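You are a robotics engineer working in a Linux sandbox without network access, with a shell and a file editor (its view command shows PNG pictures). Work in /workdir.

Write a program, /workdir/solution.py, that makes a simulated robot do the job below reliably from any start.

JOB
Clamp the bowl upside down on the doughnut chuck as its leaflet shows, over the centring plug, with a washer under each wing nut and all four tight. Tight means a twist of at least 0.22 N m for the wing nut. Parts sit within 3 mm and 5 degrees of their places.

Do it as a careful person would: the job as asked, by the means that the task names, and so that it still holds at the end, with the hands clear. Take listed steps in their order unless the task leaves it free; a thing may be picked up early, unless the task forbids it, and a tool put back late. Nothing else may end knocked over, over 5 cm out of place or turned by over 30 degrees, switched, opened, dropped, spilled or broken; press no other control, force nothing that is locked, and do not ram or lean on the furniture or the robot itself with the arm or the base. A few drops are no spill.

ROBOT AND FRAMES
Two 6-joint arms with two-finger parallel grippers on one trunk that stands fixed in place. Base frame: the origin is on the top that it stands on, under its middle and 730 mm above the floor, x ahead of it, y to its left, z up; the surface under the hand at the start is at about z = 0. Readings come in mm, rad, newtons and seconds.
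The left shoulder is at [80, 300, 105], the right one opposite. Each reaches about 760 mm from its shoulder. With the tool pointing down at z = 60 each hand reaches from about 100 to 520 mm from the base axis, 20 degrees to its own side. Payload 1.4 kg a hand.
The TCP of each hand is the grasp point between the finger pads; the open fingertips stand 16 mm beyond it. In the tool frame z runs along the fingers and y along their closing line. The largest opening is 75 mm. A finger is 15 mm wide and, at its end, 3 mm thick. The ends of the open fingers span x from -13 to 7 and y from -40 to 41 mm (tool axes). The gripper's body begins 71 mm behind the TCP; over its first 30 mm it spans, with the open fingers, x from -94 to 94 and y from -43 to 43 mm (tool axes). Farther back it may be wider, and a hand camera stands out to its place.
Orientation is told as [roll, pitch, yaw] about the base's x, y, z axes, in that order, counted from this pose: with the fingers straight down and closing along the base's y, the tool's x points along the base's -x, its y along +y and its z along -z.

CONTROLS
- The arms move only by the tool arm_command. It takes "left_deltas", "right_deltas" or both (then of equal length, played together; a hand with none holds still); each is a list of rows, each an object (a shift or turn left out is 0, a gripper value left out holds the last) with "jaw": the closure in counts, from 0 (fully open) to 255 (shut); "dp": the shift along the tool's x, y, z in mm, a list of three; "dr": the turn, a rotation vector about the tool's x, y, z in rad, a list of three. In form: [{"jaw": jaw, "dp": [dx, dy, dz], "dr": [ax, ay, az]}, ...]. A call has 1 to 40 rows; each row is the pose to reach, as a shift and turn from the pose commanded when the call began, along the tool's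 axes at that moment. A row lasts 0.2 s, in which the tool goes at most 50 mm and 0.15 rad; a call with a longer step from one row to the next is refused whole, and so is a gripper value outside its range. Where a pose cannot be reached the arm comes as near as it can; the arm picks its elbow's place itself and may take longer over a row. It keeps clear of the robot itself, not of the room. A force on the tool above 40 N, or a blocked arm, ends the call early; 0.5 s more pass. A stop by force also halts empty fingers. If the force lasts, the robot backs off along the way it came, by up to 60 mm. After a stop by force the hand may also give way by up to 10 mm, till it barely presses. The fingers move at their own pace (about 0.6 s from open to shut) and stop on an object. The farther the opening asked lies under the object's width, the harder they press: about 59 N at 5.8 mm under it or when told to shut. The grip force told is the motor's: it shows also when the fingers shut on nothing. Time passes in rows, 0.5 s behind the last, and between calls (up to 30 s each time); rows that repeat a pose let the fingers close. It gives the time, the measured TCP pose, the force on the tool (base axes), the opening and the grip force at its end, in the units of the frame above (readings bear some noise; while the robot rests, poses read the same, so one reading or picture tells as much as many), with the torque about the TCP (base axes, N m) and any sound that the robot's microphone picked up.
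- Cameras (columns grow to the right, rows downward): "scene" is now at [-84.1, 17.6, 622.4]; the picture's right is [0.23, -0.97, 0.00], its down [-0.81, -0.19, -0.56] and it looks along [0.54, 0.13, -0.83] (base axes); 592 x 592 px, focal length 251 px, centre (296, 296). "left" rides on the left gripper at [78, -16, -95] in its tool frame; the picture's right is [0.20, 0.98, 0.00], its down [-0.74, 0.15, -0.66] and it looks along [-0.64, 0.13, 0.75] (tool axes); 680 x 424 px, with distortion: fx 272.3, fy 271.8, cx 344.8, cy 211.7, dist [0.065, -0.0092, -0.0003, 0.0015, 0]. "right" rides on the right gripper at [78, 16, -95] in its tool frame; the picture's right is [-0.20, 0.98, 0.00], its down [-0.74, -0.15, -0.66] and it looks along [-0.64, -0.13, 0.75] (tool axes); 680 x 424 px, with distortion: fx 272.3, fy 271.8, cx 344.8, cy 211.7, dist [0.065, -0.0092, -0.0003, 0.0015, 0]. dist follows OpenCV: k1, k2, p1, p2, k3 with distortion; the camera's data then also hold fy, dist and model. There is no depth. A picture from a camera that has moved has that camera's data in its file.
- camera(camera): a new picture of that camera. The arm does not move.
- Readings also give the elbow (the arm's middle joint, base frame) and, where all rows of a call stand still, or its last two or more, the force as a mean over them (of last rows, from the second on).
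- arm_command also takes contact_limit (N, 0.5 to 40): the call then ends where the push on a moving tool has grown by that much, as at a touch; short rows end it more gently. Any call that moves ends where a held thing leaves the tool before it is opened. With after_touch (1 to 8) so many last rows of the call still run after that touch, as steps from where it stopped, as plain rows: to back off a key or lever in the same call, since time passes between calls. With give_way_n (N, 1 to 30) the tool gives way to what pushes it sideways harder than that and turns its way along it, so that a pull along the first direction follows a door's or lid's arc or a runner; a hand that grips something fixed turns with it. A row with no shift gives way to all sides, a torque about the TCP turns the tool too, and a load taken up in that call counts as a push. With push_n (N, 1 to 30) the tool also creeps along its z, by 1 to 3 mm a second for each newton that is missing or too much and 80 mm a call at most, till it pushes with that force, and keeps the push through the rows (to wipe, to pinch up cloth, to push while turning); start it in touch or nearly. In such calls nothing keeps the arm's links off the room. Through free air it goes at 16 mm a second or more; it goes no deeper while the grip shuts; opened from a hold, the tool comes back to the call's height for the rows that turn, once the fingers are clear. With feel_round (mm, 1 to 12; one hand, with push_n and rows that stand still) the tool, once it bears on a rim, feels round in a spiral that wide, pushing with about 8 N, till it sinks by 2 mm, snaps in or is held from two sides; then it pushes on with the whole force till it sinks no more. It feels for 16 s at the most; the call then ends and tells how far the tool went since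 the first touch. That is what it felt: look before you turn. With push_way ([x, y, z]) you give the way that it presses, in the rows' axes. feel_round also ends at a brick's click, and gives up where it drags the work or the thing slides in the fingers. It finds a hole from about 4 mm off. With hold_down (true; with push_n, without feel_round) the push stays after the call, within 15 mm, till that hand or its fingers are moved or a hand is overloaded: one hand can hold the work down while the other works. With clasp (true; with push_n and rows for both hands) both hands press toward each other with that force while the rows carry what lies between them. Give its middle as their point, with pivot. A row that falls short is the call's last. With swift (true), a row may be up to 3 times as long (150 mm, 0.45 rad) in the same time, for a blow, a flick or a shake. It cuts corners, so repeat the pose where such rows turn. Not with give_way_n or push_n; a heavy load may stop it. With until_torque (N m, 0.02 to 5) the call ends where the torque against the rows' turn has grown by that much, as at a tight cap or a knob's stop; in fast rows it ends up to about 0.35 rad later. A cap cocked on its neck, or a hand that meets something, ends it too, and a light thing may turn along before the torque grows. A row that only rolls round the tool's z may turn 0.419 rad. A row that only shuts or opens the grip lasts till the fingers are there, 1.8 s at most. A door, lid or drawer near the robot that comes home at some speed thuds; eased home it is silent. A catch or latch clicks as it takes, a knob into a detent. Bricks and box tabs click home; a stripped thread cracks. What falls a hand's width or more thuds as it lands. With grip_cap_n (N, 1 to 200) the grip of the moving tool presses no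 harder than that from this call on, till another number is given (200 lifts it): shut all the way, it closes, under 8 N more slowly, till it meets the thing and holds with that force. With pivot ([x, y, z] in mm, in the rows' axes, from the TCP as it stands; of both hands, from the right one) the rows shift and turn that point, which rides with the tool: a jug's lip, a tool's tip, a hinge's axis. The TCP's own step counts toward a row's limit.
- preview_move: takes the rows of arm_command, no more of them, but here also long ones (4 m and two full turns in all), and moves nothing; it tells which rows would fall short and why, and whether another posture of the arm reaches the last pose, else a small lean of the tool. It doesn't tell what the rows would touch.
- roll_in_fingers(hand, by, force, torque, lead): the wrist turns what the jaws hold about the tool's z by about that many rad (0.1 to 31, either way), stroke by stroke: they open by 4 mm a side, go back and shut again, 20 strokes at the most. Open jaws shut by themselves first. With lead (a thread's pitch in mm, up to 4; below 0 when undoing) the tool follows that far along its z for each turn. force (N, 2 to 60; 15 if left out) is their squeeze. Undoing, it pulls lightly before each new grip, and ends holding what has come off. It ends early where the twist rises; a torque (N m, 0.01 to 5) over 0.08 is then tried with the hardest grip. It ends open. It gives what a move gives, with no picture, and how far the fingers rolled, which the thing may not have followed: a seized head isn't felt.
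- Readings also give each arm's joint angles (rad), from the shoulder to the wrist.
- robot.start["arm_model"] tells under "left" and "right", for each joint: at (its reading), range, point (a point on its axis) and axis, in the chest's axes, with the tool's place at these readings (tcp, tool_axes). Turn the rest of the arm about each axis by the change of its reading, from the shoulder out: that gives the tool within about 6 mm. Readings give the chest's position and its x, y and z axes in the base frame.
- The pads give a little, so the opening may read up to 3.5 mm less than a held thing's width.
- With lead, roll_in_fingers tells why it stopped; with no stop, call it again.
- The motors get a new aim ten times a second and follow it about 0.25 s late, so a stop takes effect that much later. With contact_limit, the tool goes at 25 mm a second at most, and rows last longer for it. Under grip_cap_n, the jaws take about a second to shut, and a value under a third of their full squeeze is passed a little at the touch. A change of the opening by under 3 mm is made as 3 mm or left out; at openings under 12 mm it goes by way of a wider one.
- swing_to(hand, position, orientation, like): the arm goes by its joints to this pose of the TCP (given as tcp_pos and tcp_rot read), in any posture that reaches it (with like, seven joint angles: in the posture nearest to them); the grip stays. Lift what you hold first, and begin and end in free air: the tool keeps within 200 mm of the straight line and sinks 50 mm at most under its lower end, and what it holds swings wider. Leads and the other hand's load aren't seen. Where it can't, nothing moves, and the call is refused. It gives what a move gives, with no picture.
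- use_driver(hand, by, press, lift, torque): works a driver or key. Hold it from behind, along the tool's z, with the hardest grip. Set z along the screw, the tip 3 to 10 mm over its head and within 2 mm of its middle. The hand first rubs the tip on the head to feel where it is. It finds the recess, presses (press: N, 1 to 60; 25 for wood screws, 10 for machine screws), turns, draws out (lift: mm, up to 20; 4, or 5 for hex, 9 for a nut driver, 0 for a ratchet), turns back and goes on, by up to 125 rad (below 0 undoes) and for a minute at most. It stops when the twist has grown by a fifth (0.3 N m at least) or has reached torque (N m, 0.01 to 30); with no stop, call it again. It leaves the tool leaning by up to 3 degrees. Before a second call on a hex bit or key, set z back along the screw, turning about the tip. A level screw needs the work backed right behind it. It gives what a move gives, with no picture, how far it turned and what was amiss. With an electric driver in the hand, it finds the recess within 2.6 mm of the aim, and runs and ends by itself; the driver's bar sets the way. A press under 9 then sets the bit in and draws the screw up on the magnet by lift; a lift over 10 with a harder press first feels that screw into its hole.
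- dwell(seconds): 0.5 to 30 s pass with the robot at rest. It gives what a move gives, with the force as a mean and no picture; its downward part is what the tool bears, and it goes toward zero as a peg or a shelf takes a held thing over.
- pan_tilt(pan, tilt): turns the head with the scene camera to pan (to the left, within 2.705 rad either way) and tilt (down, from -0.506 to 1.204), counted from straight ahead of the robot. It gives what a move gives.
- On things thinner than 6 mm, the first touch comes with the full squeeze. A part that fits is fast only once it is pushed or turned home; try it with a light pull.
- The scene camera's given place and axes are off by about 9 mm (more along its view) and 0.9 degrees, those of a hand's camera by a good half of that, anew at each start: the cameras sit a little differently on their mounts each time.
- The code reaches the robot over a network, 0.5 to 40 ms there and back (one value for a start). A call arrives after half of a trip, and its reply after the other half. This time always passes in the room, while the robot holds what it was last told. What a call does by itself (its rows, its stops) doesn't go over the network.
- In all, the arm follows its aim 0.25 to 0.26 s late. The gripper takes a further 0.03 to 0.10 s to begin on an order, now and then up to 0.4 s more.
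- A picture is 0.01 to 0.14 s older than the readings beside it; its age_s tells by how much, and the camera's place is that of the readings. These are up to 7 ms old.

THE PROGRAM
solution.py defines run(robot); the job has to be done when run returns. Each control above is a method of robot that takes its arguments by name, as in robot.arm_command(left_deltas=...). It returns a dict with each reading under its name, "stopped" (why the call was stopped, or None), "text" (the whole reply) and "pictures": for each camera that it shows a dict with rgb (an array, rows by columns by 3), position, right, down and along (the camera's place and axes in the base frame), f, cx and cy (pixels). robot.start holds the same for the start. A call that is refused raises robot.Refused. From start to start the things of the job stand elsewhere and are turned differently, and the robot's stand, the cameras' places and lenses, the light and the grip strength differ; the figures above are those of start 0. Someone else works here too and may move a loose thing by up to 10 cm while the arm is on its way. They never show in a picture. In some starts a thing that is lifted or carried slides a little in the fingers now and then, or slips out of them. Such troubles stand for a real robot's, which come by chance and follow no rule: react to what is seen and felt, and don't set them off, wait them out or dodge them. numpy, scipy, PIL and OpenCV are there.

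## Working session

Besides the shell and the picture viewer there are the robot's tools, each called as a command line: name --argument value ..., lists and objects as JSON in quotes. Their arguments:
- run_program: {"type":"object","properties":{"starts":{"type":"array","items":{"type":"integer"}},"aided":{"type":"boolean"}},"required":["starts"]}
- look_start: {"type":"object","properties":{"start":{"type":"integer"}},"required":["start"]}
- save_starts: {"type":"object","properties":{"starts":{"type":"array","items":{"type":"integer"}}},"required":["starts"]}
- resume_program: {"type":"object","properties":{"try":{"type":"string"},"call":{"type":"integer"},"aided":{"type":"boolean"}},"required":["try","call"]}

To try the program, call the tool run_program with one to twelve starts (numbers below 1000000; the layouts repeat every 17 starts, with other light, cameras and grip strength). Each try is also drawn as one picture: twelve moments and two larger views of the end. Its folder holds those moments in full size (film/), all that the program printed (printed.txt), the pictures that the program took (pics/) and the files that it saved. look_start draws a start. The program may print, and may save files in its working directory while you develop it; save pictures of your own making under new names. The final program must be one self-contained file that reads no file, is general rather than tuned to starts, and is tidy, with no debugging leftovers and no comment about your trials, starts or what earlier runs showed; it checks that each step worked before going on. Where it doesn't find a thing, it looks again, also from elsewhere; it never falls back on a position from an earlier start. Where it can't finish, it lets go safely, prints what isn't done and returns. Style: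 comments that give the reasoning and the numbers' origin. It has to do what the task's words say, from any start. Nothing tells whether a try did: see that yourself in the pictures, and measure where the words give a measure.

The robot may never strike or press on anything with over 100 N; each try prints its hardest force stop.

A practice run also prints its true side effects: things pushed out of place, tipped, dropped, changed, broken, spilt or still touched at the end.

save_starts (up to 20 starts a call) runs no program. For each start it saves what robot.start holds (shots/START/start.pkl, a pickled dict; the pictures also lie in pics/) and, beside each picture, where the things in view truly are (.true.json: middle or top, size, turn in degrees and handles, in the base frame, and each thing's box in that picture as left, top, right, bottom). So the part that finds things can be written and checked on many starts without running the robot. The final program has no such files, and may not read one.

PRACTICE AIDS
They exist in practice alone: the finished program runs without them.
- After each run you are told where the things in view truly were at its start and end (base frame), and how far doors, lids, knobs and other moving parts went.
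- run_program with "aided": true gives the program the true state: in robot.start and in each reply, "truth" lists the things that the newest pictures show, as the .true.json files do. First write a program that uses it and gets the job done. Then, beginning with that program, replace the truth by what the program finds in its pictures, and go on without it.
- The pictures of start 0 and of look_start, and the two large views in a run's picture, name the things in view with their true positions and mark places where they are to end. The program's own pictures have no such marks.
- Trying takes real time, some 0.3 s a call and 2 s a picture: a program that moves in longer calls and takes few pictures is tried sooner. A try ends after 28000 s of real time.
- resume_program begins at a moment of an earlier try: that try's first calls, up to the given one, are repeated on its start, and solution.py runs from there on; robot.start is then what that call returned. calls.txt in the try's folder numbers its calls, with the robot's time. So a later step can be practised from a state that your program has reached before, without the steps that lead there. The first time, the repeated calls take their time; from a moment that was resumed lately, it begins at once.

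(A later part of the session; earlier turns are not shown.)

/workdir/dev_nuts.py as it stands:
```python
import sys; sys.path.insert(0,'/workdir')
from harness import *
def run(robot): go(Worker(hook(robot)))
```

```bash
cd /workdir && cat src/k_plan.py src/l_hands.py
```

```text
# ---------------------------------------------------------------- choosing hands and grasps

# A place to put a thing or to take it from: its poses there, how high the hand comes straight down,
# and the cost of each pose.
Stop = collections.namedtuple("Stop", "poses rise extra")
Leg = collections.namedtuple("Leg", "arm thing take grasp width opening put")  # put: None for the thing's own place
Drag = collections.namedtuple("Drag", "arm thing start end move")  # the tool's poses in the thing's frame; its shift
STRIDE = 15 * DEG
ROUND = rot(Z, -STRIDE * np.arange(24))  # clockwise from above, as a nut goes on
RISE = 40.0
RELAY = 2.5  # the cost of putting a thing down on the way; a lean of 30 degrees costs 0.5 at each end


# Where shut fingertips can press on a thing to draw it along: (distance from its middle, height over its origin).
BACKS = {PLUG: [(0, 23), (38, 7.7)], BOWL: [(0, 56), (14, 56)], RING: [(68, 12)], WASHER: [(0, 2)], NUT: [(0, 7)]}
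FINGERTIPS = np.array([(x, y, TIP) for x in (-FINGER_EDGE - 2, FINGER_EDGE) for y in (-3, 3)])


def alike(kind):
    """The turns of a thing that change nothing."""
    return ROUND[::24 // kind.turns] if kind.turns else ROUND


def lowered(kind, poses, height=0.0):
    """Poses shifted so that the thing's lowest point is at that height."""
    return shift(z=height - apply(poses, kind.shape.corners)[..., Z].min(axis=-1)) @ poses


class Planner(Survey):
    """Finds the cheapest way to bring a thing to its place, if need be by putting it down and taking it anew."""

    def costs(self, arm, tools, rise, opening, but=None):
        """The cost of coming straight down to each tool pose; infinite where it cannot be done."""
        cost = np.full(tools.shape[:-2], np.inf)
        lean = np.pi - tilt_of(tools)
        near = (lean < 88 * DEG) & (np.linalg.norm(place(tools) - place(SHOULDER[arm.side]), axis=-1) < 790)
        q = arm.posture(np.stack([tools[near], shift(z=rise) @ tools[near]]))
        room = room_left(q).min(axis=0)
        # A thing never lies in the fingers quite as planned, so there is some leeway once it is held.
        leeway = arm.held is not None
        near[near] = fine = room > 0.04 - 0.025 * leeway
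        if fine.any():
            q, opening = q[0, fine], np.broadcast_to(opening, near.shape)[near]
            centres, radii = arm_balls(arm.side, arm.links(q), opening)
            # The fingertips may touch what they stand over; the bulkier a part, the farther it has to stay off.
            clear = distance_to(self.obstacles(arm, but), centres + 3.5 * UP) - 1.35 * radii
            bulk = clear[:, radii > 4].min(axis=1)
            own = own_clearance(arm.side, q, opening)
            # What went wrong in one posture is tried again in another, if there is one.
            unlucky = sum(3 * np.exp(-np.sum((q - past) ** 2, axis=1) / 0.4 ** 2) for past in arm.unlucky)
            cost[near] = np.where(np.minimum(clear.min(axis=1), own) > -3 * leeway, 0.03 / room[fine] + 3 / (np.abs(bulk) + 2) + unlucky
                                  + 0.5 * np.maximum(10 - own, 0) + 0.5 * (lean[near] / 0.52) ** 2, np.inf)
        return cost

    def table(self, kind, stop, grasps=None, but=None):
        """Costs by arm, pose and grasp; of all the kind's grasps, unless others are given."""
        grip = GRIPS[kind]
        grasps, opening = (grip.grasps, grip.openings) if grasps is None else (grasps, grip.opening)
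        tools = stop.poses[:, None] @ grasps
        return np.array([self.costs(arm, tools, stop.rise, opening, but) + np.reshape(stop.extra, (-1, 1))
                         for arm in self.arms.values()])

    def beyond_bench(self, spots):
        """How far spots may be off the top. It is convex, so it lies under all between the things and the robot's feet."""
        known = [place(thing.guess)[:2] for thing in self.calibration.spans if isinstance(thing, Thing) and thing.sights]
        bounds = ConvexHull(known + [place(T)[:2] for T in SHOULDER.values()]).equations
        return (spots[..., :2] @ bounds[:, :2].T + bounds[:, 2]).max(axis=-1)

    def free_spots(self, kind, count):
        """Roomy spots on the bench."""
        spots = np.array(list(itertools.product(range(130, 640, 20), range(-500, 501, 20), [0.0])))
        room = np.minimum.reduce([distance_to(self.obstacles(top=False), spots + 5 * UP),
                                  20 - self.beyond_bench(spots) + kind.shape.radius,
                                  *[np.linalg.norm(spots - place(T) * [1, 1, 0], axis=1) - 130 for T in SHOULDER.values()]])
        merit, chosen = np.minimum(room - kind.shape.radius, 70) - 0.08 * np.abs(spots[:, Y]), []
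        merit[room < kind.shape.radius + 10] = -np.inf
        while len(chosen) < count and merit.max() > -np.inf:
            chosen.append(spots[np.argmax(merit)])
            merit[np.linalg.norm(spots - chosen[-1], axis=1) < (70 if kind.small else 45)] = -np.inf
        return chosen

    def hubs(self, kind, count):
        """Ways to rest a thing on the bench, as pairs of stops: to put it there, and to take it again."""
        pairs = []
        for spot in self.free_spots(kind, count):
            for turn in kind.headings(2 * STRIDE):
                upright = shift(*spot) @ turn @ alike(kind)
                if kind is WASHER:  # the fingertips may stand out below it
                    pairs.append([Stop(shift(z=4) @ upright, RISE, 0), Stop(upright, RISE, 0)])
                    continue
                if kind is not NUT:
                    pairs.append([Stop(upright, RISE, 0)] * 2)
                    continue
                # No hand can turn a nut by the 96 degrees from lying to standing without meeting the
                # bench, but a nut that is let go up to 24 degrees askew falls back on its foot.
                tilts = np.repeat([-24, -16, -8, 0, 8, 16, 24], 2) * DEG
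                askew = lowered(NUT, np.tile(upright, (7, 1, 1)) @ rot(X, tilts))
                pairs.append([Stop(askew, RISE, 8 * tilts ** 2), Stop(upright, RISE, 0)])
                pairs += [[Stop(shift(*spot) @ turn @ rest @ alike(NUT), RISE, 0)] * 2 for rest in NUT.rests[:2]]
        return pairs

    def plan(self, things, goal_costs):
        """The first leg of the cheapest way for one of these things. goal_costs are by arm and grasp."""
        kind = things[0].kind
        grip, arms = GRIPS[kind], list(self.arms.values())
        # Pads that close on the flat ends of a lying nut's boss turn it square, so they may come askew.
        skews = (0, 20, -20) if kind is NUT else (0,)
        turns = np.concatenate([alike(kind) @ shift(z=6) @ rot(Y, skew * DEG) @ shift(z=-6) for skew in skews])
        takes = np.array([self.table(kind, Stop(thing.pose @ turns, RISE, 0), but=thing) for thing in things])
        takes[:, :, len(alike(kind)):] += np.where(grip.widths == BOSS, 1, np.inf)
        for count in (0, 8, 40):
            hubs = self.hubs(kind, count)
            onward = goal_costs[None]
            if hubs:
                puts = [self.table(kind, put) for put, _ in hubs]
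                down = np.array([table.min(axis=1) for table in puts])
                up = np.array([(table if put is take else self.table(kind, take)).min(axis=1)
                               for table, (put, take) in zip(puts, hubs)])
                for _ in range(3):
                    value = RELAY + (up + onward.min(axis=0) + grip.costs).min(axis=(1, 2))
                    onward = np.vstack([goal_costs[None], down + value[:, None, None]])
            total = takes + onward.min(axis=0)[:, None] + grip.costs
            which, a, turn, g = np.unravel_index(np.argmin(total), total.shape)
            if total.min() < (np.inf if count else 2 * RELAY):
                hub = np.argmin(onward[:, a, g]) - 1
                put = None if hub < 0 else hubs[hub][0].poses[np.argmin(puts[hub][a, :, g])]
                return Leg(arms[a], things[which], turns[turn], grip.grasps[g], grip.widths[g], grip.openings[g], put)
        return self.plan_drag(things, onward.min(axis=0) + grip.costs)

    def way_to_drag(self, thing, move, count):
        """The best of so many random ways to set the shut fingertips on a thing's back and draw it along, or None.

        Rolled about the fingers, the hand has its camera at the side and can lean farther than for a grasp.
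        """
        def touching(turns, spots):
            corners = apply(turns, FINGERTIPS)
            return shift(*(spots - corners[np.arange(len(turns)), corners[..., Z].argmin(axis=1)]).T) @ turns

        yaw, lean, roll, aside = self.rng.uniform((-180, -30, -105, -50), (180, 86, 105, 50), (count, 4)).T * DEG
        turns = pointing(yaw, lean) @ rot(Z, roll)
        # Off its middle, a thing only follows straight if it is drawn by its leading side.
        lead, height = self.rng.choice(BACKS[thing.kind], count).T
        spots = apply(thing.pose, [(0, 0, 6 * (thing.kind is NUT))]) + place(rot(Z, heading(move) + aside) @ shift(lead, 0, height))
        starts, options = touching(turns, spots), [(np.inf, None)]
        for arm in self.arms.values():
            first = self.costs(arm, starts, 20, 0, thing)
            k = np.repeat(np.argsort(first)[:20], 50)
            # In a narrow place the hand has to swing round the fingertips on the way.
            swings = self.rng.normal(0, (0, 0, 0, 0.08, 0.08, 0.16), (len(k), 6))
            ends, middles = (touching(nudge(share * swings) @ turns[k], spots[k] + share * move) for share in (1, 0.5))
            costs = first[k] + sum(self.costs(arm, tools, 20, 0, thing) for tools in (middles, ends)) + 3 * np.linalg.norm(swings, axis=1)
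            best = np.argmin(costs)
            options.append((costs[best], Drag(arm, thing, *inv(thing.pose) @ [starts[k[best]], ends[best]], move)))
        return min(options, key=lambda option: option[0])[1]

    def plan_drag(self, things, onward):
        """No hand can take these things where they lie: find a way to draw one along the bench to where one can."""
        kind, options = things[0].kind, []
        foot = 12 if kind is NUT else kind.solids[0][1][X]
        for thing, length, way in itertools.product(things, range(24, 125, 12), ROUND[:, :3, X]):
            path = thing.middle * [1, 1, 0] + np.linspace(0, length, 8)[:, None] * way + 5 * UP
            room = distance_to(self.obstacles(but=thing, top=False), path) - foot
            if room.min() > min(room[0], 3) - 2 and self.beyond_bench(path[-1]) < 25:
                takes = self.table(kind, Stop(shift(*length * way) @ thing.pose @ alike(kind), RISE, 0), but=thing)
                options.append(((takes + onward[:, None]).min() + length / 100, thing, length * way))
        options = sorted((option for option in options if option[0] < np.inf), key=lambda option: option[0])
        for count, (_, thing, move) in itertools.product((5000, 80000), options[:6]):
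            drag = self.way_to_drag(thing, move, count)
            if drag:
                return drag
        raise Setback(f"no way to bring the {kind.name} to its place")


# ---------------------------------------------------------------- taking and putting

PRESS = 4.5  # what a part is pressed down with: enough to rule over the joints' friction


class Hands(Planner):
    """Takes things up and puts them down, by what the hand's own camera shows just before."""

    def local(self, shot, thing):
        """A thing's pose as the arm will meet it: the arm's remaining error is the same for this picture."""
        if thing not in shot.fits:
            return thing.pose
        pose = self.camera(shot) @ shot.fits[thing].pose
        return pose @ rot(Z, heading((inv(pose) @ thing.pose)[:3, X])) if thing.kind is RING else pose

    def approach(self, arm, tool, rise, opening=None):
        self.travel(arm, arm.posture(shift(z=rise) @ tool), opening)

    def rise(self, arm, height):
        """Straight up, and where the wrist runs out of travel, leaning."""
        q = arm.posture(between(arm.pose, shift(z=height) @ arm.pose, 4))
        q = q[np.isfinite(q).all(axis=1)]
        if len(q):
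            arm.follow(q)

    def holding(self, arm):
        return arm.held is not None and abs(arm.width - arm.held_width) < 0.25 * arm.held_width

    def check_hold(self, arm):
        if not self.holding(arm):
            raise Setback(f"the {arm.held.name} has slipped from the fingers")

    def hover(self, arm, thing, grasp, rise, opening):
        """Bring the hand over a thing that may have been nudged. Returns the thing, entered anew, and the last picture."""
        thing = self.renew(thing)
        # The ring's holes show only from above.
        if thing.kind is RING and not self.check(thing):
            raise Setback("the ring is not where it was")
        for last in (False, True):
            self.approach(arm, thing.pose @ grasp, rise, opening)
            shot = self.look(arm)
            if last or (thing in shot.fits and self.calibration.doubt(thing) < 1.5):
                return thing, shot
            # It is gone, or dim from this side, or seen too flat. A look from above tells.
            if not self.check(thing, len(thing.sights) + 1):
                raise Setback(f"the {thing.kind.name} is not where it was")

    def drag(self, leg):
        """Draw a thing along the bench. The pads cling to it better than it clings to the top."""
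        arm, kind = leg.arm, leg.thing.kind
        thing, shot = self.hover(arm, leg.thing, leg.start, 20, 0)
        (start, end), tips = self.local(shot, thing) @ [leg.start, leg.end], (0, 0, TIP)
        arm.glide(shift(z=6) @ start)
        arm.settle(shift(z=6) @ start, tips, within=1.5, height=2, angle=0.05, tries=4)
        arm.follow(arm.posture(np.array([start] * 3)), force=-PRESS * UP, point=tips)
        way = between(start, end, int(np.linalg.norm(leg.move) / 5))
        arm.follow(arm.posture(way), force=PRESS * (0.6 * unit(leg.move) - UP), point=tips)
        self.things.remove(thing)
        self.rise(arm, 20)
        self.check(self.enter(kind, shift(*leg.move) @ thing.pose, kind.spread(12, 0.8)), 2)

    def pick(self, leg):
        arm, kind = leg.arm, leg.thing.kind
        thing, shot = self.hover(arm, leg.thing, leg.take @ leg.grasp, RISE, leg.opening)
        pose = self.local(shot, thing) @ leg.take
        tool = pose @ leg.grasp
        tips = (0, 0, TIP)
        arm.glide(shift(z=12) @ tool)
        arm.settle(shift(z=12) @ tool, tips, within=1.0, tries=5)
        # Fingers that have to come that near the bench are set on it: the joints are soft enough for that.
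        lowest = apply(tool, [(x, 0, TIP) for x in (-FINGER_EDGE, FINGER_EDGE)])[:, Z].min() - self.floor_under(thing.middle)
        arm.glide(shift(z=-lowest - 2) @ tool if lowest < 2 else tool, stride=4)
        if lowest >= 2:
            arm.settle(tool, tips, within=1.5, height=0.9, angle=0.03, tries=3)
        arm.shut(GRIPS[kind].squeeze)
        self.things.remove(thing)
        # The pads centre the thing and square it; where it lies along them stays as it was.
        arm.held, arm.hold, arm.held_width = kind, inv(leg.grasp), arm.width
        arm.hold[[X, Z], 3] = (inv(arm.pose) @ pose)[[X, Z], 3]
        if abs(arm.width - leg.width) > 3.5:
            arm.open(leg.opening)
            self.rise(arm, RISE)
            self.make_sure(kind, pose)
            raise Setback(f"the fingers closed to {arm.held_width:.0f} mm on the {kind.name}")
        self.rise(arm, RISE)
        self.check_hold(arm)

    def make_sure(self, kind, pose):
        """Enter a thing that should be near a pose, and make sure of it."""
        thing = self.enter(kind, pose, kind.spread(3, 0.15) * [1, 1, 3, 3, 3, 1])
        return thing if self.check(thing) else None

    def look_in_hand(self, arm):
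        """Take a picture, and find in it how the held thing lies in the fingers; it may have slid."""
        shot = self.look(arm)
        tool, hand = inv(shot.eye.on_tool(arm.errors)), shot.robot[0]
        # It can swivel about the line between the pads, and slide along them.
        lever = np.eye(6)
        lever[:3, 3:] = np.cross(np.eye(3), place(arm.hold) - (0, 0, 10)).T
        root = turned(tool) @ lever * [1.2, 0.4, 1.2, 0.025, 0.05, 0.025]
        fits = [shot.view.locate(arm.held, [tool @ arm.hold], wide ** 2 * root @ root.T, [hand], self.rng, tries)
                for wide, tries in ((1, 2), (3, 6))]
        if None not in fits:
            fit = fits[1] if fits[1].support > fits[0].support + 0.06 else fits[0]
            if fit.support > 0.3:
                arm.hold = inv(tool) @ fit.pose
        return shot

    def let_go(self, arm, opening, rise=RISE):
        arm.open(opening)
        self.rise(arm, rise)

    def set_down(self, arm, pose):
        """Rest the held thing on the bench."""
        kind = arm.held
        self.approach(arm, pose @ inv(arm.hold), RISE)
        self.check_hold(arm)
        self.look_in_hand(arm)
        tool = pose @ inv(arm.hold)
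        arm.glide(shift(z=6) @ tool)
        arm.glide(shift(z=-2) @ tool, stride=3)
        pose = arm.pose @ arm.hold
        self.let_go(arm, min(arm.width + 15, OPEN))
        # It settles in the nearest of its ways to rest.
        rests = kind.rests[:2] + kind.rests[-1:] if kind is NUT else [np.eye(4)]
        rest = max(rests, key=lambda rest: rest[Z, :3] @ pose[Z, :3])
        pose = shift(*place(pose)[:2]) @ rot(Z, heading(pose[:3, X])) @ shift(*place(rest) * [-1, -1, 0]) @ rest
        thing = self.enter(kind, pose, (3, 3, 0.5, 0.03, 0.03, 0.15) if kind is NUT else kind.spread(3, 0.1))
        self.look(arm)
        self.check(thing, 2 if kind is NUT else 1)

    def set_aside(self, arm):
        """Put down a thing that lies badly in the fingers, as nearly upright as they can."""
        kind = arm.held
        tools = pointing(STRIDE * np.arange(24)[:, None], np.arange(-35, 66, 2.5) * DEG).reshape(-1, 4, 4)
        poses = lowered(kind, tools @ arm.hold)
        poses[:, :2, 3] = 0
        poses[:, Z, 3] += np.maximum(3 - apply(poses @ inv(arm.hold), FINGER_BALLS[:, :3])[..., Z].min(axis=1), 0)
        poses = np.concatenate([shift(*spot) @ poses for spot in self.free_spots(kind, 12)] or [poses[:0]])
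        costs = self.costs(arm, poses @ inv(arm.hold), RISE, arm.width + 15) + (kind is not NUT) * 30 * tilt_of(poses)
        if np.isinf(costs).all():
            raise Setback(f"no room to put the {kind.name} down")
        self.set_down(arm, poses[np.argmin(costs)])

    def fetch(self, kind, goal_costs):
        """Get a thing of this kind into the hand that can bring it to its place, and return that arm."""
        for _ in range(7):
            self.take_stock()
            leg = self.plan([thing for thing in self.all_of(kind) if not thing.done], goal_costs)
            if isinstance(leg, Drag):
                self.drag(leg)
                continue
            self.pick(leg)
            if leg.put is None:
                return leg.arm
            self.set_down(leg.arm, leg.put)
        raise Setback(f"the {kind.name} does not come to rest as it should")
```

```bash
cd /workdir && cat src/m_job.py src/n_nuts.py src/o_run.py
```

```text
# ---------------------------------------------------------------- the job

# Heights of a part's underside over the bench: where it would first touch if it were off its place,
# and where it is let go. The ring is let go early, because the inner finger would meet the bowl.
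TOUCH = {PLUG: 58.5, BOWL: 57.0, RING: STUD_TOP, WASHER: STUD_TOP, NUT: STUD_TOP}
RELEASE = {PLUG: CHUCK_TOP - 1, BOWL: CHUCK_TOP - 1, RING: RING_SEAT + 6, WASHER: RING_SEAT + RING_THICKNESS + 5, NUT: STUD_TOP}
HOME = {PLUG: CHUCK_TOP, BOWL: CHUCK_TOP, RING: RING_SEAT, WASHER: RING_SEAT + RING_THICKNESS}
OVER_STUDS = STUD_TOP + 16
# How wide a part is rubbed about in one round after the other, from its start to its end. At 1 the aim
# circles by 2.5 mm and pushes sideways as hard as down, which takes the part some 3 mm round its place.
RUBS = [(0.2, 0.7), (0.7, 1.2), (1.2, 1.5), (1.5, 0.5), (0.5, 0.3)]


class Job(Hands):
    @property
    def chuck(self):
        return self.all_of(CHUCK)[0]

    def goal(self, kind, at):
        """The stop over the chuck's middle or over one of its studs."""
        poses = self.chuck.pose @ shift(at[X], at[Y], RELEASE[kind]) @ (ROUND if kind is NUT else alike(kind))
        # A far stud asks for more lean than the bench allows where the washer is taken; its hole has play for that.
        tilts = np.repeat([0, 6, 12] if kind is WASHER else [0], len(poses)) * DEG
        return Stop(np.resize(poses, (len(tilts), 4, 4)) @ rot(Y, -tilts), OVER_STUDS - RELEASE[kind], 30 * tilts)

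    def goal_costs(self, kind, at, grasps=None):
        """By arm, pose and grasp. The more the tool leans, the flatter its camera sees the place."""
        lean = np.pi - tilt_of(GRIPS[kind].grasps if grasps is None else grasps)
        costs = self.table(kind, self.goal(kind, at), grasps) + (0.2 if kind in (PLUG, BOWL) else 0.8) * (lean / 0.52) ** 3
        if kind is NUT:
            strides = free_strides(costs)
            costs = np.where(strides > 0, costs + 0.4 * (12 - strides) + 10 / (strides + 2), np.inf)
        return costs

    def bring_over(self, kind, at):
        """Fetch a part and hold it over its place. Returns the arm and the part's turn about the upright there."""
        arm = self.fetch(kind, self.goal_costs(kind, at).min(axis=1))
        costs = self.goal_costs(kind, at, inv(arm.hold)[None])[self.number(arm), :, 0]
        if np.isinf(costs).all():
            raise Setback(f"the {kind.name} lies badly in the fingers")
        goal = self.goal(kind, at)
        pose = goal.poses[np.argmin(costs)]
        self.approach(arm, pose @ inv(arm.hold), goal.rise)
        return arm, shift(z=-RELEASE[kind]) @ inv(self.chuck.pose) @ pose

    def misjudged(self, shot, point):
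        """How far off its true place the arm that took this picture will meet a point near the chuck."""
        anchor = next((thing for thing in self.all_of(RING) if thing.done), self.chuck)
        return apply(self.local(shot, anchor) @ inv(anchor.pose), [point])[0] - point

    def aim(self, arm, on_chuck):
        """Look, and bring the held part to just over its place. Returns that place at the bench's height."""
        self.check_hold(arm)
        shot = self.look_in_hand(arm)
        point = place(self.chuck.pose @ on_chuck) + TOUCH[arm.held] * UP
        target = shift(*self.misjudged(shot, point)) @ self.chuck.pose @ on_chuck
        above = shift(z=TOUCH[arm.held] + 4) @ target @ inv(arm.hold)
        if np.isinf(self.costs(arm, above[None], 0, arm.width))[0]:
            raise Setback(f"the {arm.held.name} has slid too far in the fingers")
        arm.glide(above)
        arm.settle(above, place(arm.hold), within=0.7, tries=8)
        return target

    def height(self, arm, target):
        return place(arm.pose @ arm.hold - target)[Z]

    def lower(self, arm, target, height):
        arm.glide(shift(z=height) @ target @ inv(arm.hold), stride=3)

    def rub(self, arm, target, widths):
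        """Press the held part on what holds it up and circle with it, so that a hole finds its stud and does not jam."""
        phase, width = 0.95 * np.arange(20), np.linspace(*widths, 20)
        way = rot(Z, phase)[:, :3, X] * width[:, None]
        poses = shift(*(2.5 * way + (self.height(arm, target) - 1) * UP).T) @ target @ rot(Z, 0.03 * width * np.sin(1.7 * phase))
        arm.follow(arm.posture(poses @ inv(arm.hold)), force=PRESS * (0.8 * way - UP), point=place(arm.hold))

    def work_on(self, arm, target):
        """Bring the held part down over its stud or studs; tells whether it went."""
        kind = arm.held
        # The wrist gives more than its readings tell, so a part that is held up may seem some mm lower.
        through = 0.4 * TOUCH[kind] + 0.6 * RELEASE[kind]
        self.lower(arm, target, TOUCH[kind] - 6)
        for widths in RUBS:
            if self.height(arm, target) > through:
                self.rub(arm, target, widths)
        went = self.height(arm, target) <= through
        self.lower(arm, target, RELEASE[kind] - 1 if went else TOUCH[kind] + 14)
        return went

    def sits(self, kind, at):
        """Is a part of this kind in that place, well within the job's 3 mm and 5 degrees? Then it is done."""
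        for thing in self.all_of(kind):
            off = place(inv(self.chuck.pose) @ thing.pose) - at - HOME[kind] * UP
            if np.linalg.norm(off[:2]) < 2.5 and abs(off[Z]) < (5 if kind is WASHER else 2.5) and tilt_of(thing.pose) < 5 * DEG:
                thing.done = True
                return True
        return False

    def seat(self, kind, at=(0, 0, 0)):
        self.take_stock()
        if self.sits(kind, at):
            return
        arm, on_chuck = self.bring_over(kind, at)
        if not any(self.work_on(arm, self.aim(arm, on_chuck)) for _ in range(3)):
            raise Setback(f"the {kind.name} does not go on")
        self.let_go(arm, arm.width + (7 if kind is RING else 12), OVER_STUDS - RELEASE[kind] + 5)
        thing = self.enter(kind, shift(z=HOME[kind]) @ self.chuck.pose @ level(on_chuck), (2, 2, 3, 0.03, 0.03, 0.01 if kind.turns else 1e-3))
        self.look(arm)
        self.check(thing, 2)
        if not self.sits(kind, at):
            raise Setback(f"the {kind.name} is not in its place")


def free_strides(costs):
    """For each turn of a nut (the second axis), how many strides it can go on from there, half a turn at most."""
    return np.cumprod([np.roll(np.isfinite(costs), -k, axis=1) for k in range(13)], axis=0).sum(axis=0) - 1


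# ---------------------------------------------------------------- the nuts

NUT_SEAT = RING_SEAT + RING_THICKNESS + WASHER_THICKNESS - 0.8  # the cork gives a little
OVER_NUTS = OVER_STUDS + 12
# The job asks for 0.22 N m. The wrist's own friction reads as 0.1, so this is about 0.4 on the nut.
TIGHT = 0.5
# A nut can be held with the hand turned on by so many strides from the grip across the wing tips. From 5 to 7
# the pads lie on the boss, and at 7 a wing lies on a pad as well, so that nothing can slip. At 8 and 9 the
# closing fingers push the nut on until it lies as at 7, which is rough for a nut that is nearly tight.
# These are the costs, in strides.
HOLDS = np.tile([14, np.inf, np.inf, np.inf, np.inf, 7, 5, 0, 9, 12, np.inf, np.inf], 2)
PUSHED = np.maximum(np.arange(24) % 12 - 7, 0)
FLICKED = 30 * DEG  # where a flick leaves a wing, counted from the hand's heading


def flick(lean):
    """Tool poses, over a nut's foot, by which the shut fingertips push it on by half a turn.

    They push twice: across its near side, then along its left. The wing slips off after about 16 mm, but its
    0.05 N m bend the soft wrist by up to 25 mm, less so along the fingers, and each push goes on beyond that.
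    """
    sine, cosine = np.sin(lean * DEG), np.cos(lean * DEG)
    way = [(8, 12, 26), (-10, -21, 26), (-10, -21, 13), (-10, -21, 9), *np.linspace((-10, -21, 9), (-10, 24, 9), 5),
           (-7, 35, 9), (-2, 44, 9), (-2, 44, 9), (-20, 30, 9), (-21, 16, 9), (-19, 16, 9),
           (-8, 16, 9), (8, 16, 9), (19 + 24 * cosine, 7, 13)]
    # That is the way of the front of the fingers' end, which is 13 mm broad, within the wings' height.
    return shift(*np.transpose(way)) @ shift(-min(10.6 * cosine / sine, 13 * cosine)) @ pinch(lean, 0)


FLICKS = np.array([flick(lean) for lean in LEANS[LEANS > 10]])


def screwed(pose, angle):
    """A nut's pose after so many rad clockwise."""
    return pose @ rot(Z, -angle) @ shift(z=-PITCH * angle / (2 * np.pi))


class Clamping(Job):
    """Starts the nuts, spins them down with a fingertip, and tightens them stroke by stroke."""

    def nut_on(self, at):
        for nut in self.all_of(NUT):
            if np.linalg.norm((place(inv(self.chuck.pose) @ nut.pose) - at)[:2]) < 5 and nut.pose[Z, 3] > NUT_SEAT - 5:
                nut.done = True
                return nut
        return None

    def on_stud(self, at, pose):
        """The pose on that stud's axis with the same height and heading."""
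        return shift(*apply(self.chuck.pose, [at])[0, :2], pose[Z, 3]) @ rot(Z, heading(pose[:3, X]))

    def turn(self, arm, pose, angle, **options):
        """Turn the tool about a nut's axis, and return the nut's pose after that."""
        way = screwed(pose, np.linspace(0, angle, int(abs(angle) / 0.13) + 2)[1:])
        arm.follow(arm.posture(way @ inv(arm.hold)), point=place(arm.hold), **options)
        return way[-1]

    def start_nut(self, at):
        """Set a nut on a stud and turn it under a light push, until a pull shows that the thread has taken it."""
        arm, on_chuck = self.bring_over(NUT, at)
        stop = Stop(shift(z=STUD_TOP) @ self.chuck.pose @ on_chuck @ ROUND, 6, 0)
        angle = STRIDE * np.clip(free_strides(self.table(NUT, stop, inv(arm.hold)[None]))[self.number(arm), 0, 0], 1, 6)
        for attempt in range(5):
            target = self.aim(arm, on_chuck)
            try:
                self.lower(arm, target, STUD_TOP - 5)
                self.rub(arm, target, (0.5 + 0.2 * attempt, 0.15))
                pose = shift(z=self.height(arm, target) - 1) @ target
                pose = self.turn(arm, pose, angle, force=-PRESS * UP)
                # A loose nut follows this pull by 8 mm or more; on the thread, the wrist gives 3 at most.
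                height = self.height(arm, target)
                arm.follow(arm.posture(shift(z=5) @ arm.pose), force=4 * UP, point=place(arm.hold))
                if self.height(arm, target) < height + 5:
                    arm.glide(pose @ inv(arm.hold), stride=3)
                    break
            except Setback:
                # It may be on the thread by now, so it must not be carried off. A look will tell.
                pose = self.on_stud(at, arm.pose @ arm.hold)
                break
            arm.glide(shift(z=14) @ pose @ inv(arm.hold))
            self.turn(arm, shift(z=14) @ pose, -angle)
        else:
            raise Setback("the wing nut does not take the thread")
        self.let_go(arm, GRIPS[NUT].opening, OVER_NUTS - pose[Z, 3])
        nut = self.enter(NUT, pose, (1, 1, 2, 0.02, 0.02, 0.15))
        self.look(arm)
        if not self.check(nut):
            raise Setback("the wing nut has not stayed on its stud")

    def spin(self, nut, at, halves):
        """Flick a nut on by so many half turns."""
        foot, self.lags = shift(*place(self.on_stud(at, nut.pose))), []
        tools = shift(z=-PITCH * halves / 2) @ foot @ ROUND[:, None, None] @ FLICKS[:, [3, 10, -2, -1]]
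        costs = [self.costs(arm, tools, 17, 0, nut).max(axis=-1) + parked(arm) for arm in self.arms.values()]
        if np.isinf(costs).all():
            raise Setback("no hand can spin the wing nut")
        number, turn, lean = np.unravel_index(np.argmin(costs), np.shape(costs))
        arm, tips, foot = list(self.arms.values())[number], (0, 0, TIP), foot @ ROUND[turn]
        self.approach(arm, foot @ FLICKS[lean, 1], 3, 0)
        foot = shift(*self.misjudged(self.look(arm), place(foot))) @ foot
        # Now and then a flick misses, so only a look can tell how far the nut has got.
        self.revise(nut, self.on_stud(at, shift(z=-0.4 * PITCH * halves) @ foot @ rot(Z, FLICKED)),
                    (0.5, 0.5, 0.6 + 0.2 * halves, 0.01, 0.01, 0.7))
        for done in range(halves):
            way = arm.posture(shift(z=-0.4 * PITCH * done) @ foot @ FLICKS[lean])
            arm.follow(way[int(done == 0):-3])
            with contextlib.suppress(Stopped):
                arm.follow(way[-3:], contact_limit=25)
            self.lags.append(np.r_[(inv(foot)[:3, :3] @ (apply(arm.pose, [tips]) - apply(arm.links(way[-1])[6], [tips]))[0]), np.linalg.norm(arm.exerted(tips)[:3])].round().astype(int))
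        self.rise(arm, 17)
        arm.follow(way[1])
        self.look(arm)

    def ways_to_turn(self, nut, pose):
        """Costs, free strides and merits of holding a nut, each by arm, turn of the hand and lean."""
        costs = self.table(NUT, Stop(pose @ ROUND, OVER_NUTS - pose[Z, 3], 0), FROM_ABOVE, nut)
        strides = free_strides(costs)
        return costs, strides, np.where(strides > 0, np.minimum(strides + PUSHED[:, None], 12) - costs - HOLDS[:, None], -np.inf)

    def reach_nut(self, nut, at):
        """Bring open fingers round a nut from above. Returns the arm, the nut's pose as it meets it, and the way to hold it."""
        if self.calibration.doubt_of_turn(nut) > 0.2 and not self.check(nut, len(nut.sights) + 1):
            raise Setback("the wing nut is not on its stud")
        for _ in range(3):
            pose = self.on_stud(at, nut.pose)
            merits = self.ways_to_turn(nut, pose)[2]
            if np.isinf(merits.max()):
                raise Setback("no hand can turn the wing nut on")
            number, turn, lean = np.unravel_index(np.argmax(merits), merits.shape)
            arm = list(self.arms.values())[number]
            self.approach(arm, pose @ ROUND[turn] @ FROM_ABOVE[lean], OVER_NUTS - pose[Z, 3], GRIPS[NUT].opening)
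            shot = self.look(arm)
            if abs(heading((inv(pose) @ nut.pose)[:3, X])) < 0.12:
                break
        pose = shift(*self.misjudged(shot, place(pose)) + (nut.pose - pose)[Z, 3] * UP) @ pose
        arm.hold = inv(ROUND[turn] @ FROM_ABOVE[lean])
        arm.glide(pose @ inv(arm.hold), stride=6)
        arm.settle(pose @ inv(arm.hold), (0, 0, TIP), within=1.5, height=1.5, angle=0.03, tries=3)
        return arm, pose, turn, lean

    def swing_back(self, arm, nut, pose, turn, lean):
        """Turn the open fingers back for the next stroke, unless coming anew from above gains much. Returns the hand's new turn."""
        costs, _, merits = self.ways_to_turn(nut, pose)
        turns = (turn - np.arange(16)) % 24
        free = np.cumprod(np.isfinite(costs[self.number(arm), turns[1:], lean]))
        options = np.where(np.r_[1, free], merits[self.number(arm), turns, lean], -np.inf)
        back = np.argmax(options)
        if options[back] <= merits.max() - 4:
            return None
        self.turn(arm, pose, -back * STRIDE)
        return turns[back]

    def stroke(self, arm, pose, angle):
        """Turn a nut that is held. Returns its pose, how far it went and whether it is tight."""
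        # Against a tight nut the twist grows by 0.06 N m a degree, and by a third of that as a nut comes to bear.
        done, step = 0.0, 4 * DEG
        while done < angle - 1e-6:
            step = min(step, angle - done)
            pose, done = self.turn(arm, pose, step), done + step
            # Both measures are noisy, and the joints' lag reads a little higher than the motors' torque.
            twist = min(arm.twist, -arm.exerted(place(arm.hold))[3] - 0.07)
            if twist > TIGHT:
                return pose, done, True
            step = min(2 * step, 20 * DEG) if twist < 0.2 else 4 * DEG
        return pose, done, False

    def drive(self, at, angle):
        """Turn a nut on by an angle, or until it is tight. Returns how far it went and whether it is."""
        nut, done, tight = self.nut_on(at), 0.0, False
        while done < angle - 1e-6 and not tight:
            arm, pose, turn, lean = self.reach_nut(nut, at)
            start, doubt = pose, 1.0
            try:
                while turn is not None:
                    strides = self.ways_to_turn(nut, pose)[1][self.number(arm), turn, lean]
                    width = arm.shut(55)
                    if width < BOSS - 3 or (width > SPAN - 3) != (turn % 12 == 0):
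                        raise Setback(f"the fingers closed to {width:.0f} mm on the wing nut")
                    pose, done, turn = screwed(pose, PUSHED[turn] * STRIDE), done + PUSHED[turn] * STRIDE, turn - PUSHED[turn]
                    arm.hold = inv(ROUND[turn] @ FROM_ABOVE[lean])
                    pose, part, tight = self.stroke(arm, pose, np.clip(angle - done, 0.05, max(strides, 1) * STRIDE))
                    arm.open(GRIPS[NUT].opening)
                    if tight:
                        # Under that twist the wrist gives, and pads on the boss slip until a wing catches.
                        lost = 0.08 + STRIDE * (turn % 12 > 0) * (7 - turn % 12)
                        pose, part = screwed(pose, -lost), part - lost
                    done += part
                    turn = None if tight or done > angle - 1e-6 else self.swing_back(arm, nut, pose, turn, lean)
                doubt = 0.4 if BOSS + 4 < width < SPAN - 3 else 0.1
            finally:
                self.revise(nut, self.on_stud(at, nut.pose @ inv(start) @ pose), (0.5, 0.5, 0.4 + doubt / 2, 0.01, 0.01, doubt))
            self.rise(arm, OVER_NUTS - pose[Z, 3])
            self.look(arm)
        return done, tight

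    def run_down(self, at):
        """Put a nut on a stud and spin it down to just over its washer. The ring rocks on the bowl, so none may go first."""
        for count in range(8):
            if self.nut_on(at) is None:
                self.start_nut(at)
            nut = self.nut_on(at)
            if nut is None or not self.check(nut):
                raise Setback("the wing nut is not on its stud")
            # It may meet its washer early where the opposite nut has tipped the ring.
            left = nut.pose[Z, 3] - NUT_SEAT
            if left < 0.8 + 0.2 * count:
                return
            self.spin(nut, at, int(np.clip(2 * (left - 0.2) / PITCH, 1, 12)))
        raise Setback("the wing nut does not go down")

    def pull_up(self, at):
        if self.nut_on(at) is None:
            self.run_down(at)
        return self.drive(at, np.pi)

    def tighten(self):
        """Crosswise, half a turn at most at a time, until a whole round finds every nut tight already."""
        firm = 0
        for at in [STUDS[k] for k in (0, 2, 1, 3)] * 12:
            angle, tight = self.persist(self.pull_up, at)
            firm = firm + 1 if tight and angle < 20 * DEG else int(tight)
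            if firm == 4:
                return
        raise Setback("the wing nuts do not get tight")


# ---------------------------------------------------------------- seeing it through

class Worker(Clamping):
    def free_hands(self):
        """After a setback: put down what is still held, and lift the open fingers clear."""
        for arm in self.arms.values():
            if self.holding(arm):
                self.set_aside(arm)
            elif not parked(arm):
                if arm.held is not None:
                    self.note_loss(arm.held, place(arm.pose @ arm.hold))
                self.let_go(arm, min(arm.width + 12, OPEN), 25)

    def persist(self, step, *arguments):
        """Do a step, and begin it anew after each setback."""
        for arm in self.arms.values():
            arm.unlucky = []
        for count in range(8):
            try:
                if count:
                    self.free_hands()
                return step(*arguments)
            except (Setback, self.robot.Refused, np.linalg.LinAlgError) as setback:
                reason = setback
                for arm in self.arms.values():
                    arm.unlucky.append(arm.q)
        raise Setback(reason)

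    def withdraw(self):
        for arm in self.arms.values():
            self.park(arm)

    def steps(self):
        """What is to be done, in the leaflet's order."""
        return ([("finding the chuck", self.overview)]
                + [(f"calibrating the {side} arm", self.calibrate, arm) for side, arm in self.arms.items()]
                + [(f"fitting the {kind.name}", self.seat, kind) for kind in (PLUG, BOWL, RING)]
                + [(f"fitting washer {k}", self.seat, WASHER, at) for k, at in enumerate(STUDS, 1)]
                + [(f"fitting wing nut {k}", self.run_down, at) for k, at in enumerate(STUDS, 1)]
                + [("tightening the wing nuts", self.tighten), ("taking the hands away", self.withdraw)])


def run(robot):
    worker = Worker(robot)
    steps = worker.steps()
    try:
        while steps:
            worker.persist(*steps[0][1:])
            steps.pop(0)
        print("The bowl is clamped and all four wing nuts are tight.")
    except Setback as setback:
        print(f"Stopped: {setback}. Not done: {', '.join(step[0] for step in steps)}.")
        for step in (worker.free_hands, worker.withdraw):
            with contextlib.suppress(Setback):
                worker.persist(step)
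```

```bash
cd /workdir && cat harness.py dev_full.py; diff dev_full.py dev_nuts.py; cat build.py ed.py sv.py
```

```text
"""Development wrapper: counts calls, checkpoints state, draws fits, compares with the truth."""
import types,sys,os,time,pickle,io,traceback; sys.path.insert(0,'/workdir')
import lib; from vis import *
cv2.setNumThreads(1)
NAMED={k:v for k,v in vars(lib).items() if isinstance(v,Kind)}
class Rec:
    def __init__(s,robot,n=0): s._r=robot;s.start=robot.start;s.n=n;s.last=robot.start;s.Refused=robot.Refused;s.truth=[];s.pic=None;s.t=0
    def __getattr__(s,name):
        if name.startswith('_'): raise AttributeError
        def f(**k):
            if s.n>LIMIT: raise SystemError('too many calls')
            r=getattr(s._r,name)(**k);s.n+=1;s.t=r.get('time_s',s.t)
            if 'left_tcp_pos' in r: s.last=r
            if name=='camera': s.pic=r['pictures'][k['camera']];s.truth=r.get('truth',[])
            x=[l for l in r['text'].split('\n') if l and not l.startswith(('left_','right_','chest','head','time_s','stops so')) and 'joints allow' not in l]
            if name!='camera' and x: log('  >',x,r.get('left_joint angles'),r.get('right_joint angles'))
            return r
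        return f
RB=None; QUIET=False; LIMIT=2200
def log(*a):
    with open('log.txt','a') as f: print(RB.n if RB else '',*a,file=f)
def say(*a): log(*a); print(RB.n,*a)
class Pk(pickle.Pickler):
    def persistent_id(s,o):
        if isinstance(o,Rec): return 'robot'
        if isinstance(o,Kind): return next(k for k,v in NAMED.items() if v is o)
        if o is FLAT: return 'FLAT'
def save(job,path):
    with open(path,'wb') as f: Pk(f).dump(job)
def restore(path,robot=None):
    class U(pickle.Unpickler):
        def persistent_load(s,i): return robot if i=='robot' else getattr(lib,i)
    return U(open(path,'rb')).load()
def centre(t): return apply(t.pose,[[0,0,next((h for k,h in KINDS.values() if k is t.kind),0)]])[0]
def versus(t,truth):
    c=[u for u in truth if KINDS.get(u['name'],(0,))[0] is t.kind]
    if not c: return None
    u=min(c,key=lambda u:np.linalg.norm(centre(t)-u['centre'])); return centre(t)-u['centre'],u
def wrapm(cls,name,before=None,after=None):
    f=getattr(cls,name)
    def g(s,*a,**k):
        if before: before(s,*a,**k)
        r=f(s,*a,**k)
        if after: after(s,r,*a,**k)
        return r
    setattr(cls,name,g)
def hook(robot,n=0):
    global RB; RB=Rec(robot,n); os.makedirs('st',exist_ok=True)
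    def shot_before(s,arm=None): s._state=None
    def looked(s,shot,arm=None):
        im=bgr(RB.pic,2)
        for t in s.things:
            if t in shot.fits: draw(im,shot.view,t.kind,shot.fits[t].pose,s.blockers(shot,t),sc=2,n=300)
            elif t.misses: draw(im,shot.view,t.kind,inv(s.camera(shot))@t.pose,s.blockers(shot,t),(0,0,255),sc=2,n=100)
        cv2.imwrite(f'st/{RB.n:04d}.jpg',im[::-1,::-1] if arm else im,[1,80])
        log('look',shot.eye.name,*[f'{t.kind.name[:5]} {f.merit:.2f}' for t,f in shot.fits.items()],'| miss',*[t.kind.name[:5] for t in s.things if t.misses])
    wrapm(Survey,'look',after=looked)
    def preshoot(s,arm=None): pickle.dump(None,io.BytesIO()); save(s,'st/tmp.pkl')
    def shotdone(s,shot,arm=None): os.rename('st/tmp.pkl',f'st/{RB.n:04d}.pkl'); pickle.dump((pack(RB.pic),RB.truth),open(f'st/{RB.n:04d}.pic','wb'))
    wrapm(Lookout,'shoot',preshoot,shotdone)
    wrapm(Survey,'adopt',after=lambda s,t,shot,kind,fit:log('adopt',kind.name,f'{fit.merit:.2f}',centre(t)))
    wrapm(Survey,'lose',before=lambda s,t:say('lose',t.kind.name,centre(t)))
    wrapm(Survey,'find',before=lambda s,k:log('find',k.name))
    wrapm(Survey,'search_further',before=lambda s,k:log('search',k.name))
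    wrapm(Survey,'look_closely',before=lambda s,k,p,*a:log('close look',k.name,place(p)))
    def P(T): return f'{place(T)} lean {180-tilt_of(T)/DEG:.0f}'
    def planned(s,leg,things,g): say('plan drag',leg.arm.side,leg.thing.kind.name,P(leg.thing.pose@leg.start),P(leg.thing.pose@leg.end),leg.move) if isinstance(leg,Drag) else log('plan',leg.arm.side,leg.thing.kind.name,P(leg.thing.pose@leg.take@leg.grasp),'w',leg.width,'->',None if leg.put is None else (P(leg.put@leg.grasp),f'tilt {tilt_of(leg.put)/DEG:.0f}'))
    wrapm(Planner,'plan',after=planned)
    wrapm(Hands,'drag',after=lambda s,r,leg:say('dragged',[centre(t)-centre(leg.thing) for t in s.all_of(leg.thing.kind)[-1:]]))
    wrapm(Arm,'shut',after=lambda a,r,f:log('shut',r,a.squeeze,P(a.pose)))
    wrapm(Arm,'settle',before=lambda a,*x,**k:setattr(a,'_n',RB.n),after=lambda a,r,*x,**k:log(f'settle {r:.2f} in {RB.n-a._n}'))
    def inhand(s,shot,arm):
        d=gap(arm._h,arm.hold); u=types.SimpleNamespace(kind=arm.held,pose=arm.pose@arm.hold); v=versus(u,RB.truth)
        log('in hand',d[:3],d[3:]/DEG,'vs truth',v and v[0]); path=f'st/{RB.n:04d}.jpg'; im=np.ascontiguousarray(cv2.imread(path)[::-1,::-1])
        draw(im,shot.view,arm.held,inv(shot.eye.on_tool(arm.errors))@arm.hold,shot.robot[:1],(255,255,0),2,300); cv2.imwrite(path,im[::-1,::-1],[1,80])
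    wrapm(Hands,'look_in_hand',before=lambda s,a:setattr(a,'_h',a.hold.copy()),after=inhand)
    wrapm(Job,'lower',after=lambda s,r,a,t,h:log(f'lower to {h} stays {s.height(a,t)-h:.1f}',a.exerted(place(a.hold))))
    wrapm(Job,'rub',after=lambda s,r,a,t,w:log('rub',w,place(inv(t)@a.pose@a.hold)-TOUCH[a.held]*UP))
    def seated(s,r,kind,at=0):
        t=s.things[-1]; v=versus(t,RB.truth); say('seated',kind.name,place(inv(s.chuck.pose)@t.pose),f'tilt {tilt_of(t.pose)/DEG:.1f}',v and (v[0],v[1]['tilt']))
    wrapm(Job,'seat',after=seated)
    def driven(s,r,at,angle):
        n=s.nut_on(at); v=n and versus(n,RB.truth); (log if QUIET else say)('drive',STUDS.index(at),f'{angle/DEG:.0f} -> {r[0]/DEG:.0f}',r[1],n and f'z {n.pose[2,3]:.1f} yaw {heading(n.pose[:3,0])/DEG:.0f} seen {len(n.sights)}',v and (v[1]['centre'][2],v[1]['yaw']))
    wrapm(Clamping,'drive',after=driven)
    def spun(s,r,n,at,halves):
        v=versus(n,RB.truth); a=next(a for a in s.arms.values() if not parked(a)); (log if QUIET else say)('spin',STUDS.index(at),halves,r,a.side,f'lean {180-tilt_of(a.pose)/DEG:.0f} z {n._z:.1f} -> {n.guess[2,3]:.1f} {n.pose[2,3]:.1f} yaw {heading(n.guess[:3,0])/DEG:.0f} {heading(n.pose[:3,0])/DEG:.0f} seen {len(n.sights)}',v and (v[1]['centre'][2],v[1]['yaw']),*s.lags)
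    wrapm(Clamping,'spin',before=lambda s,n,*a:setattr(n,'_z',n.pose[2,3]),after=spun)
    wrapm(Clamping,'stroke',after=lambda s,r,a,p,angle:log(f'stroke {a.side} {angle/DEG:.0f} -> {r[1]/DEG:.0f} z {r[0][2,3]:.1f} twist {a.twist:.2f} {-a.exerted(place(a.hold))[3]:.2f} w {a.width}'))
    wrapm(Clamping,'reach_nut',after=lambda s,r,*a:log('reach',r[0].side,'turn',r[2],'lean',LEANS[r[3]]))
    return RB
class Replay:
    """Stands in for the robot at a stored shot."""
    def __init__(s,run,n): s.pic,s.truth=pickle.load(open(f'/workdir/runs/{run}/st/{n:04d}.pic','rb')); s.pic=unpack(s.pic)
    def camera(s,camera): return {'pictures':{camera:s.pic}}
def at_shot(run,n):
    r=Replay(run,n); j=restore(f'/workdir/runs/{run}/st/{n:04d}.pkl',r); out=[a for a in j.arms.values() if not parked(a)]
    return j,(out[0] if out and r.pic['rgb'].shape[0]!=592 else None),r
def mark(j,tag=''): save(j,f'st/mark{RB.n}.pkl'); say('MARK',tag,f'robot {RB.t:.0f}s')
def go(j,first=0,last=99):
    """Runs the job's steps with a mark after each."""
    for k,(name,*step) in list(enumerate(j.steps()))[first:last]:
        t=time.process_time()
        try: j.persist(*step)
        except Exception: say('FAILED',k,name,traceback.format_exc()[-500:]); save(j,'st/fail.pkl'); return False
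        save(j,f'st/mark{RB.n}.pkl'); log('MARK next',k+1,'after',name,f'robot {RB.t:.0f}s cpu {time.process_time()-t:.0f}s')
    say(f'FINISHED robot {RB.t:.0f}s cpu {time.process_time():.0f}s'); return True
def resume(robot,run,n):
    rb=hook(robot,n); j=restore(f'/workdir/runs/{run}/st/mark{n}.pkl',rb); l,r=j.arms.values(); l.other,r.other=r,l; return j
_init=Setback.__init__
def _si(s,*a): _init(s,*a); RB and say('SETBACK',str(a[0])[:90])
Setback.__init__=_si
PLAYS=[]
def _pb(a,postures,*x,**k): a._b=(a.q.copy(),a.aim.copy())
def _pa(a,r,postures,*x,**k):
    if RB: pickle.dump((RB.n,a.side,*a._b,np.array(postures)[-2:],a.aim.copy(),a.q.copy(),a.strain(a.q),sys._getframe(2).f_code.co_name),open('plays.pkl','ab'))
wrapm(Arm,'play',_pb,_pa)
def plays(run):
    f=open(f'/workdir/runs/{run}/plays.pkl','rb'); out=[]
    while f.peek(1): out.append(pickle.load(f))
    return out
import sys; sys.path.insert(0,'/workdir')
from harness import *
import harness; harness.QUIET=True
def run(robot): go(Worker(hook(robot)))
3d2
< import harness; harness.QUIET=True
import glob,sys
src=''.join(open(f).read() for f in sorted(glob.glob('/workdir/src/*.py')))
open('/workdir/lib.py','w').write(src)
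if 'final' in sys.argv: open('/workdir/solution.py','w').write(src)
class E:
    def __init__(s,p): s.p='/workdir/'+p; s.t=open(s.p).read()
    def rep(s,a,b):
        assert a in s.t,('missing',a); s.t=s.t.replace(a,b); open(s.p,'w').write(s.t); return s
    def cut(s,a,b,new):
        i=s.t.index(a); j=s.t.index(b,i) if b else len(s.t); s.t=s.t[:i]+new+s.t[j:]; open(s.p,'w').write(s.t); return s
# sv.py run n1 n2 ... : montage of annotated shots
import sys; from vis import *
a=sys.argv[2:]; sc=float(a.pop(0)) if '.' in a[0] else .55
ims=[cv2.imread(f'runs/{sys.argv[1]}/st/{int(n):04d}.jpg') for n in a]
for im,n in zip(ims,a): cv2.putText(im,n,(10,40),0,1.3,(0,255,255),3)
tile(ims,2 if len(ims)<5 else 3,'view/c.png',sc)
```

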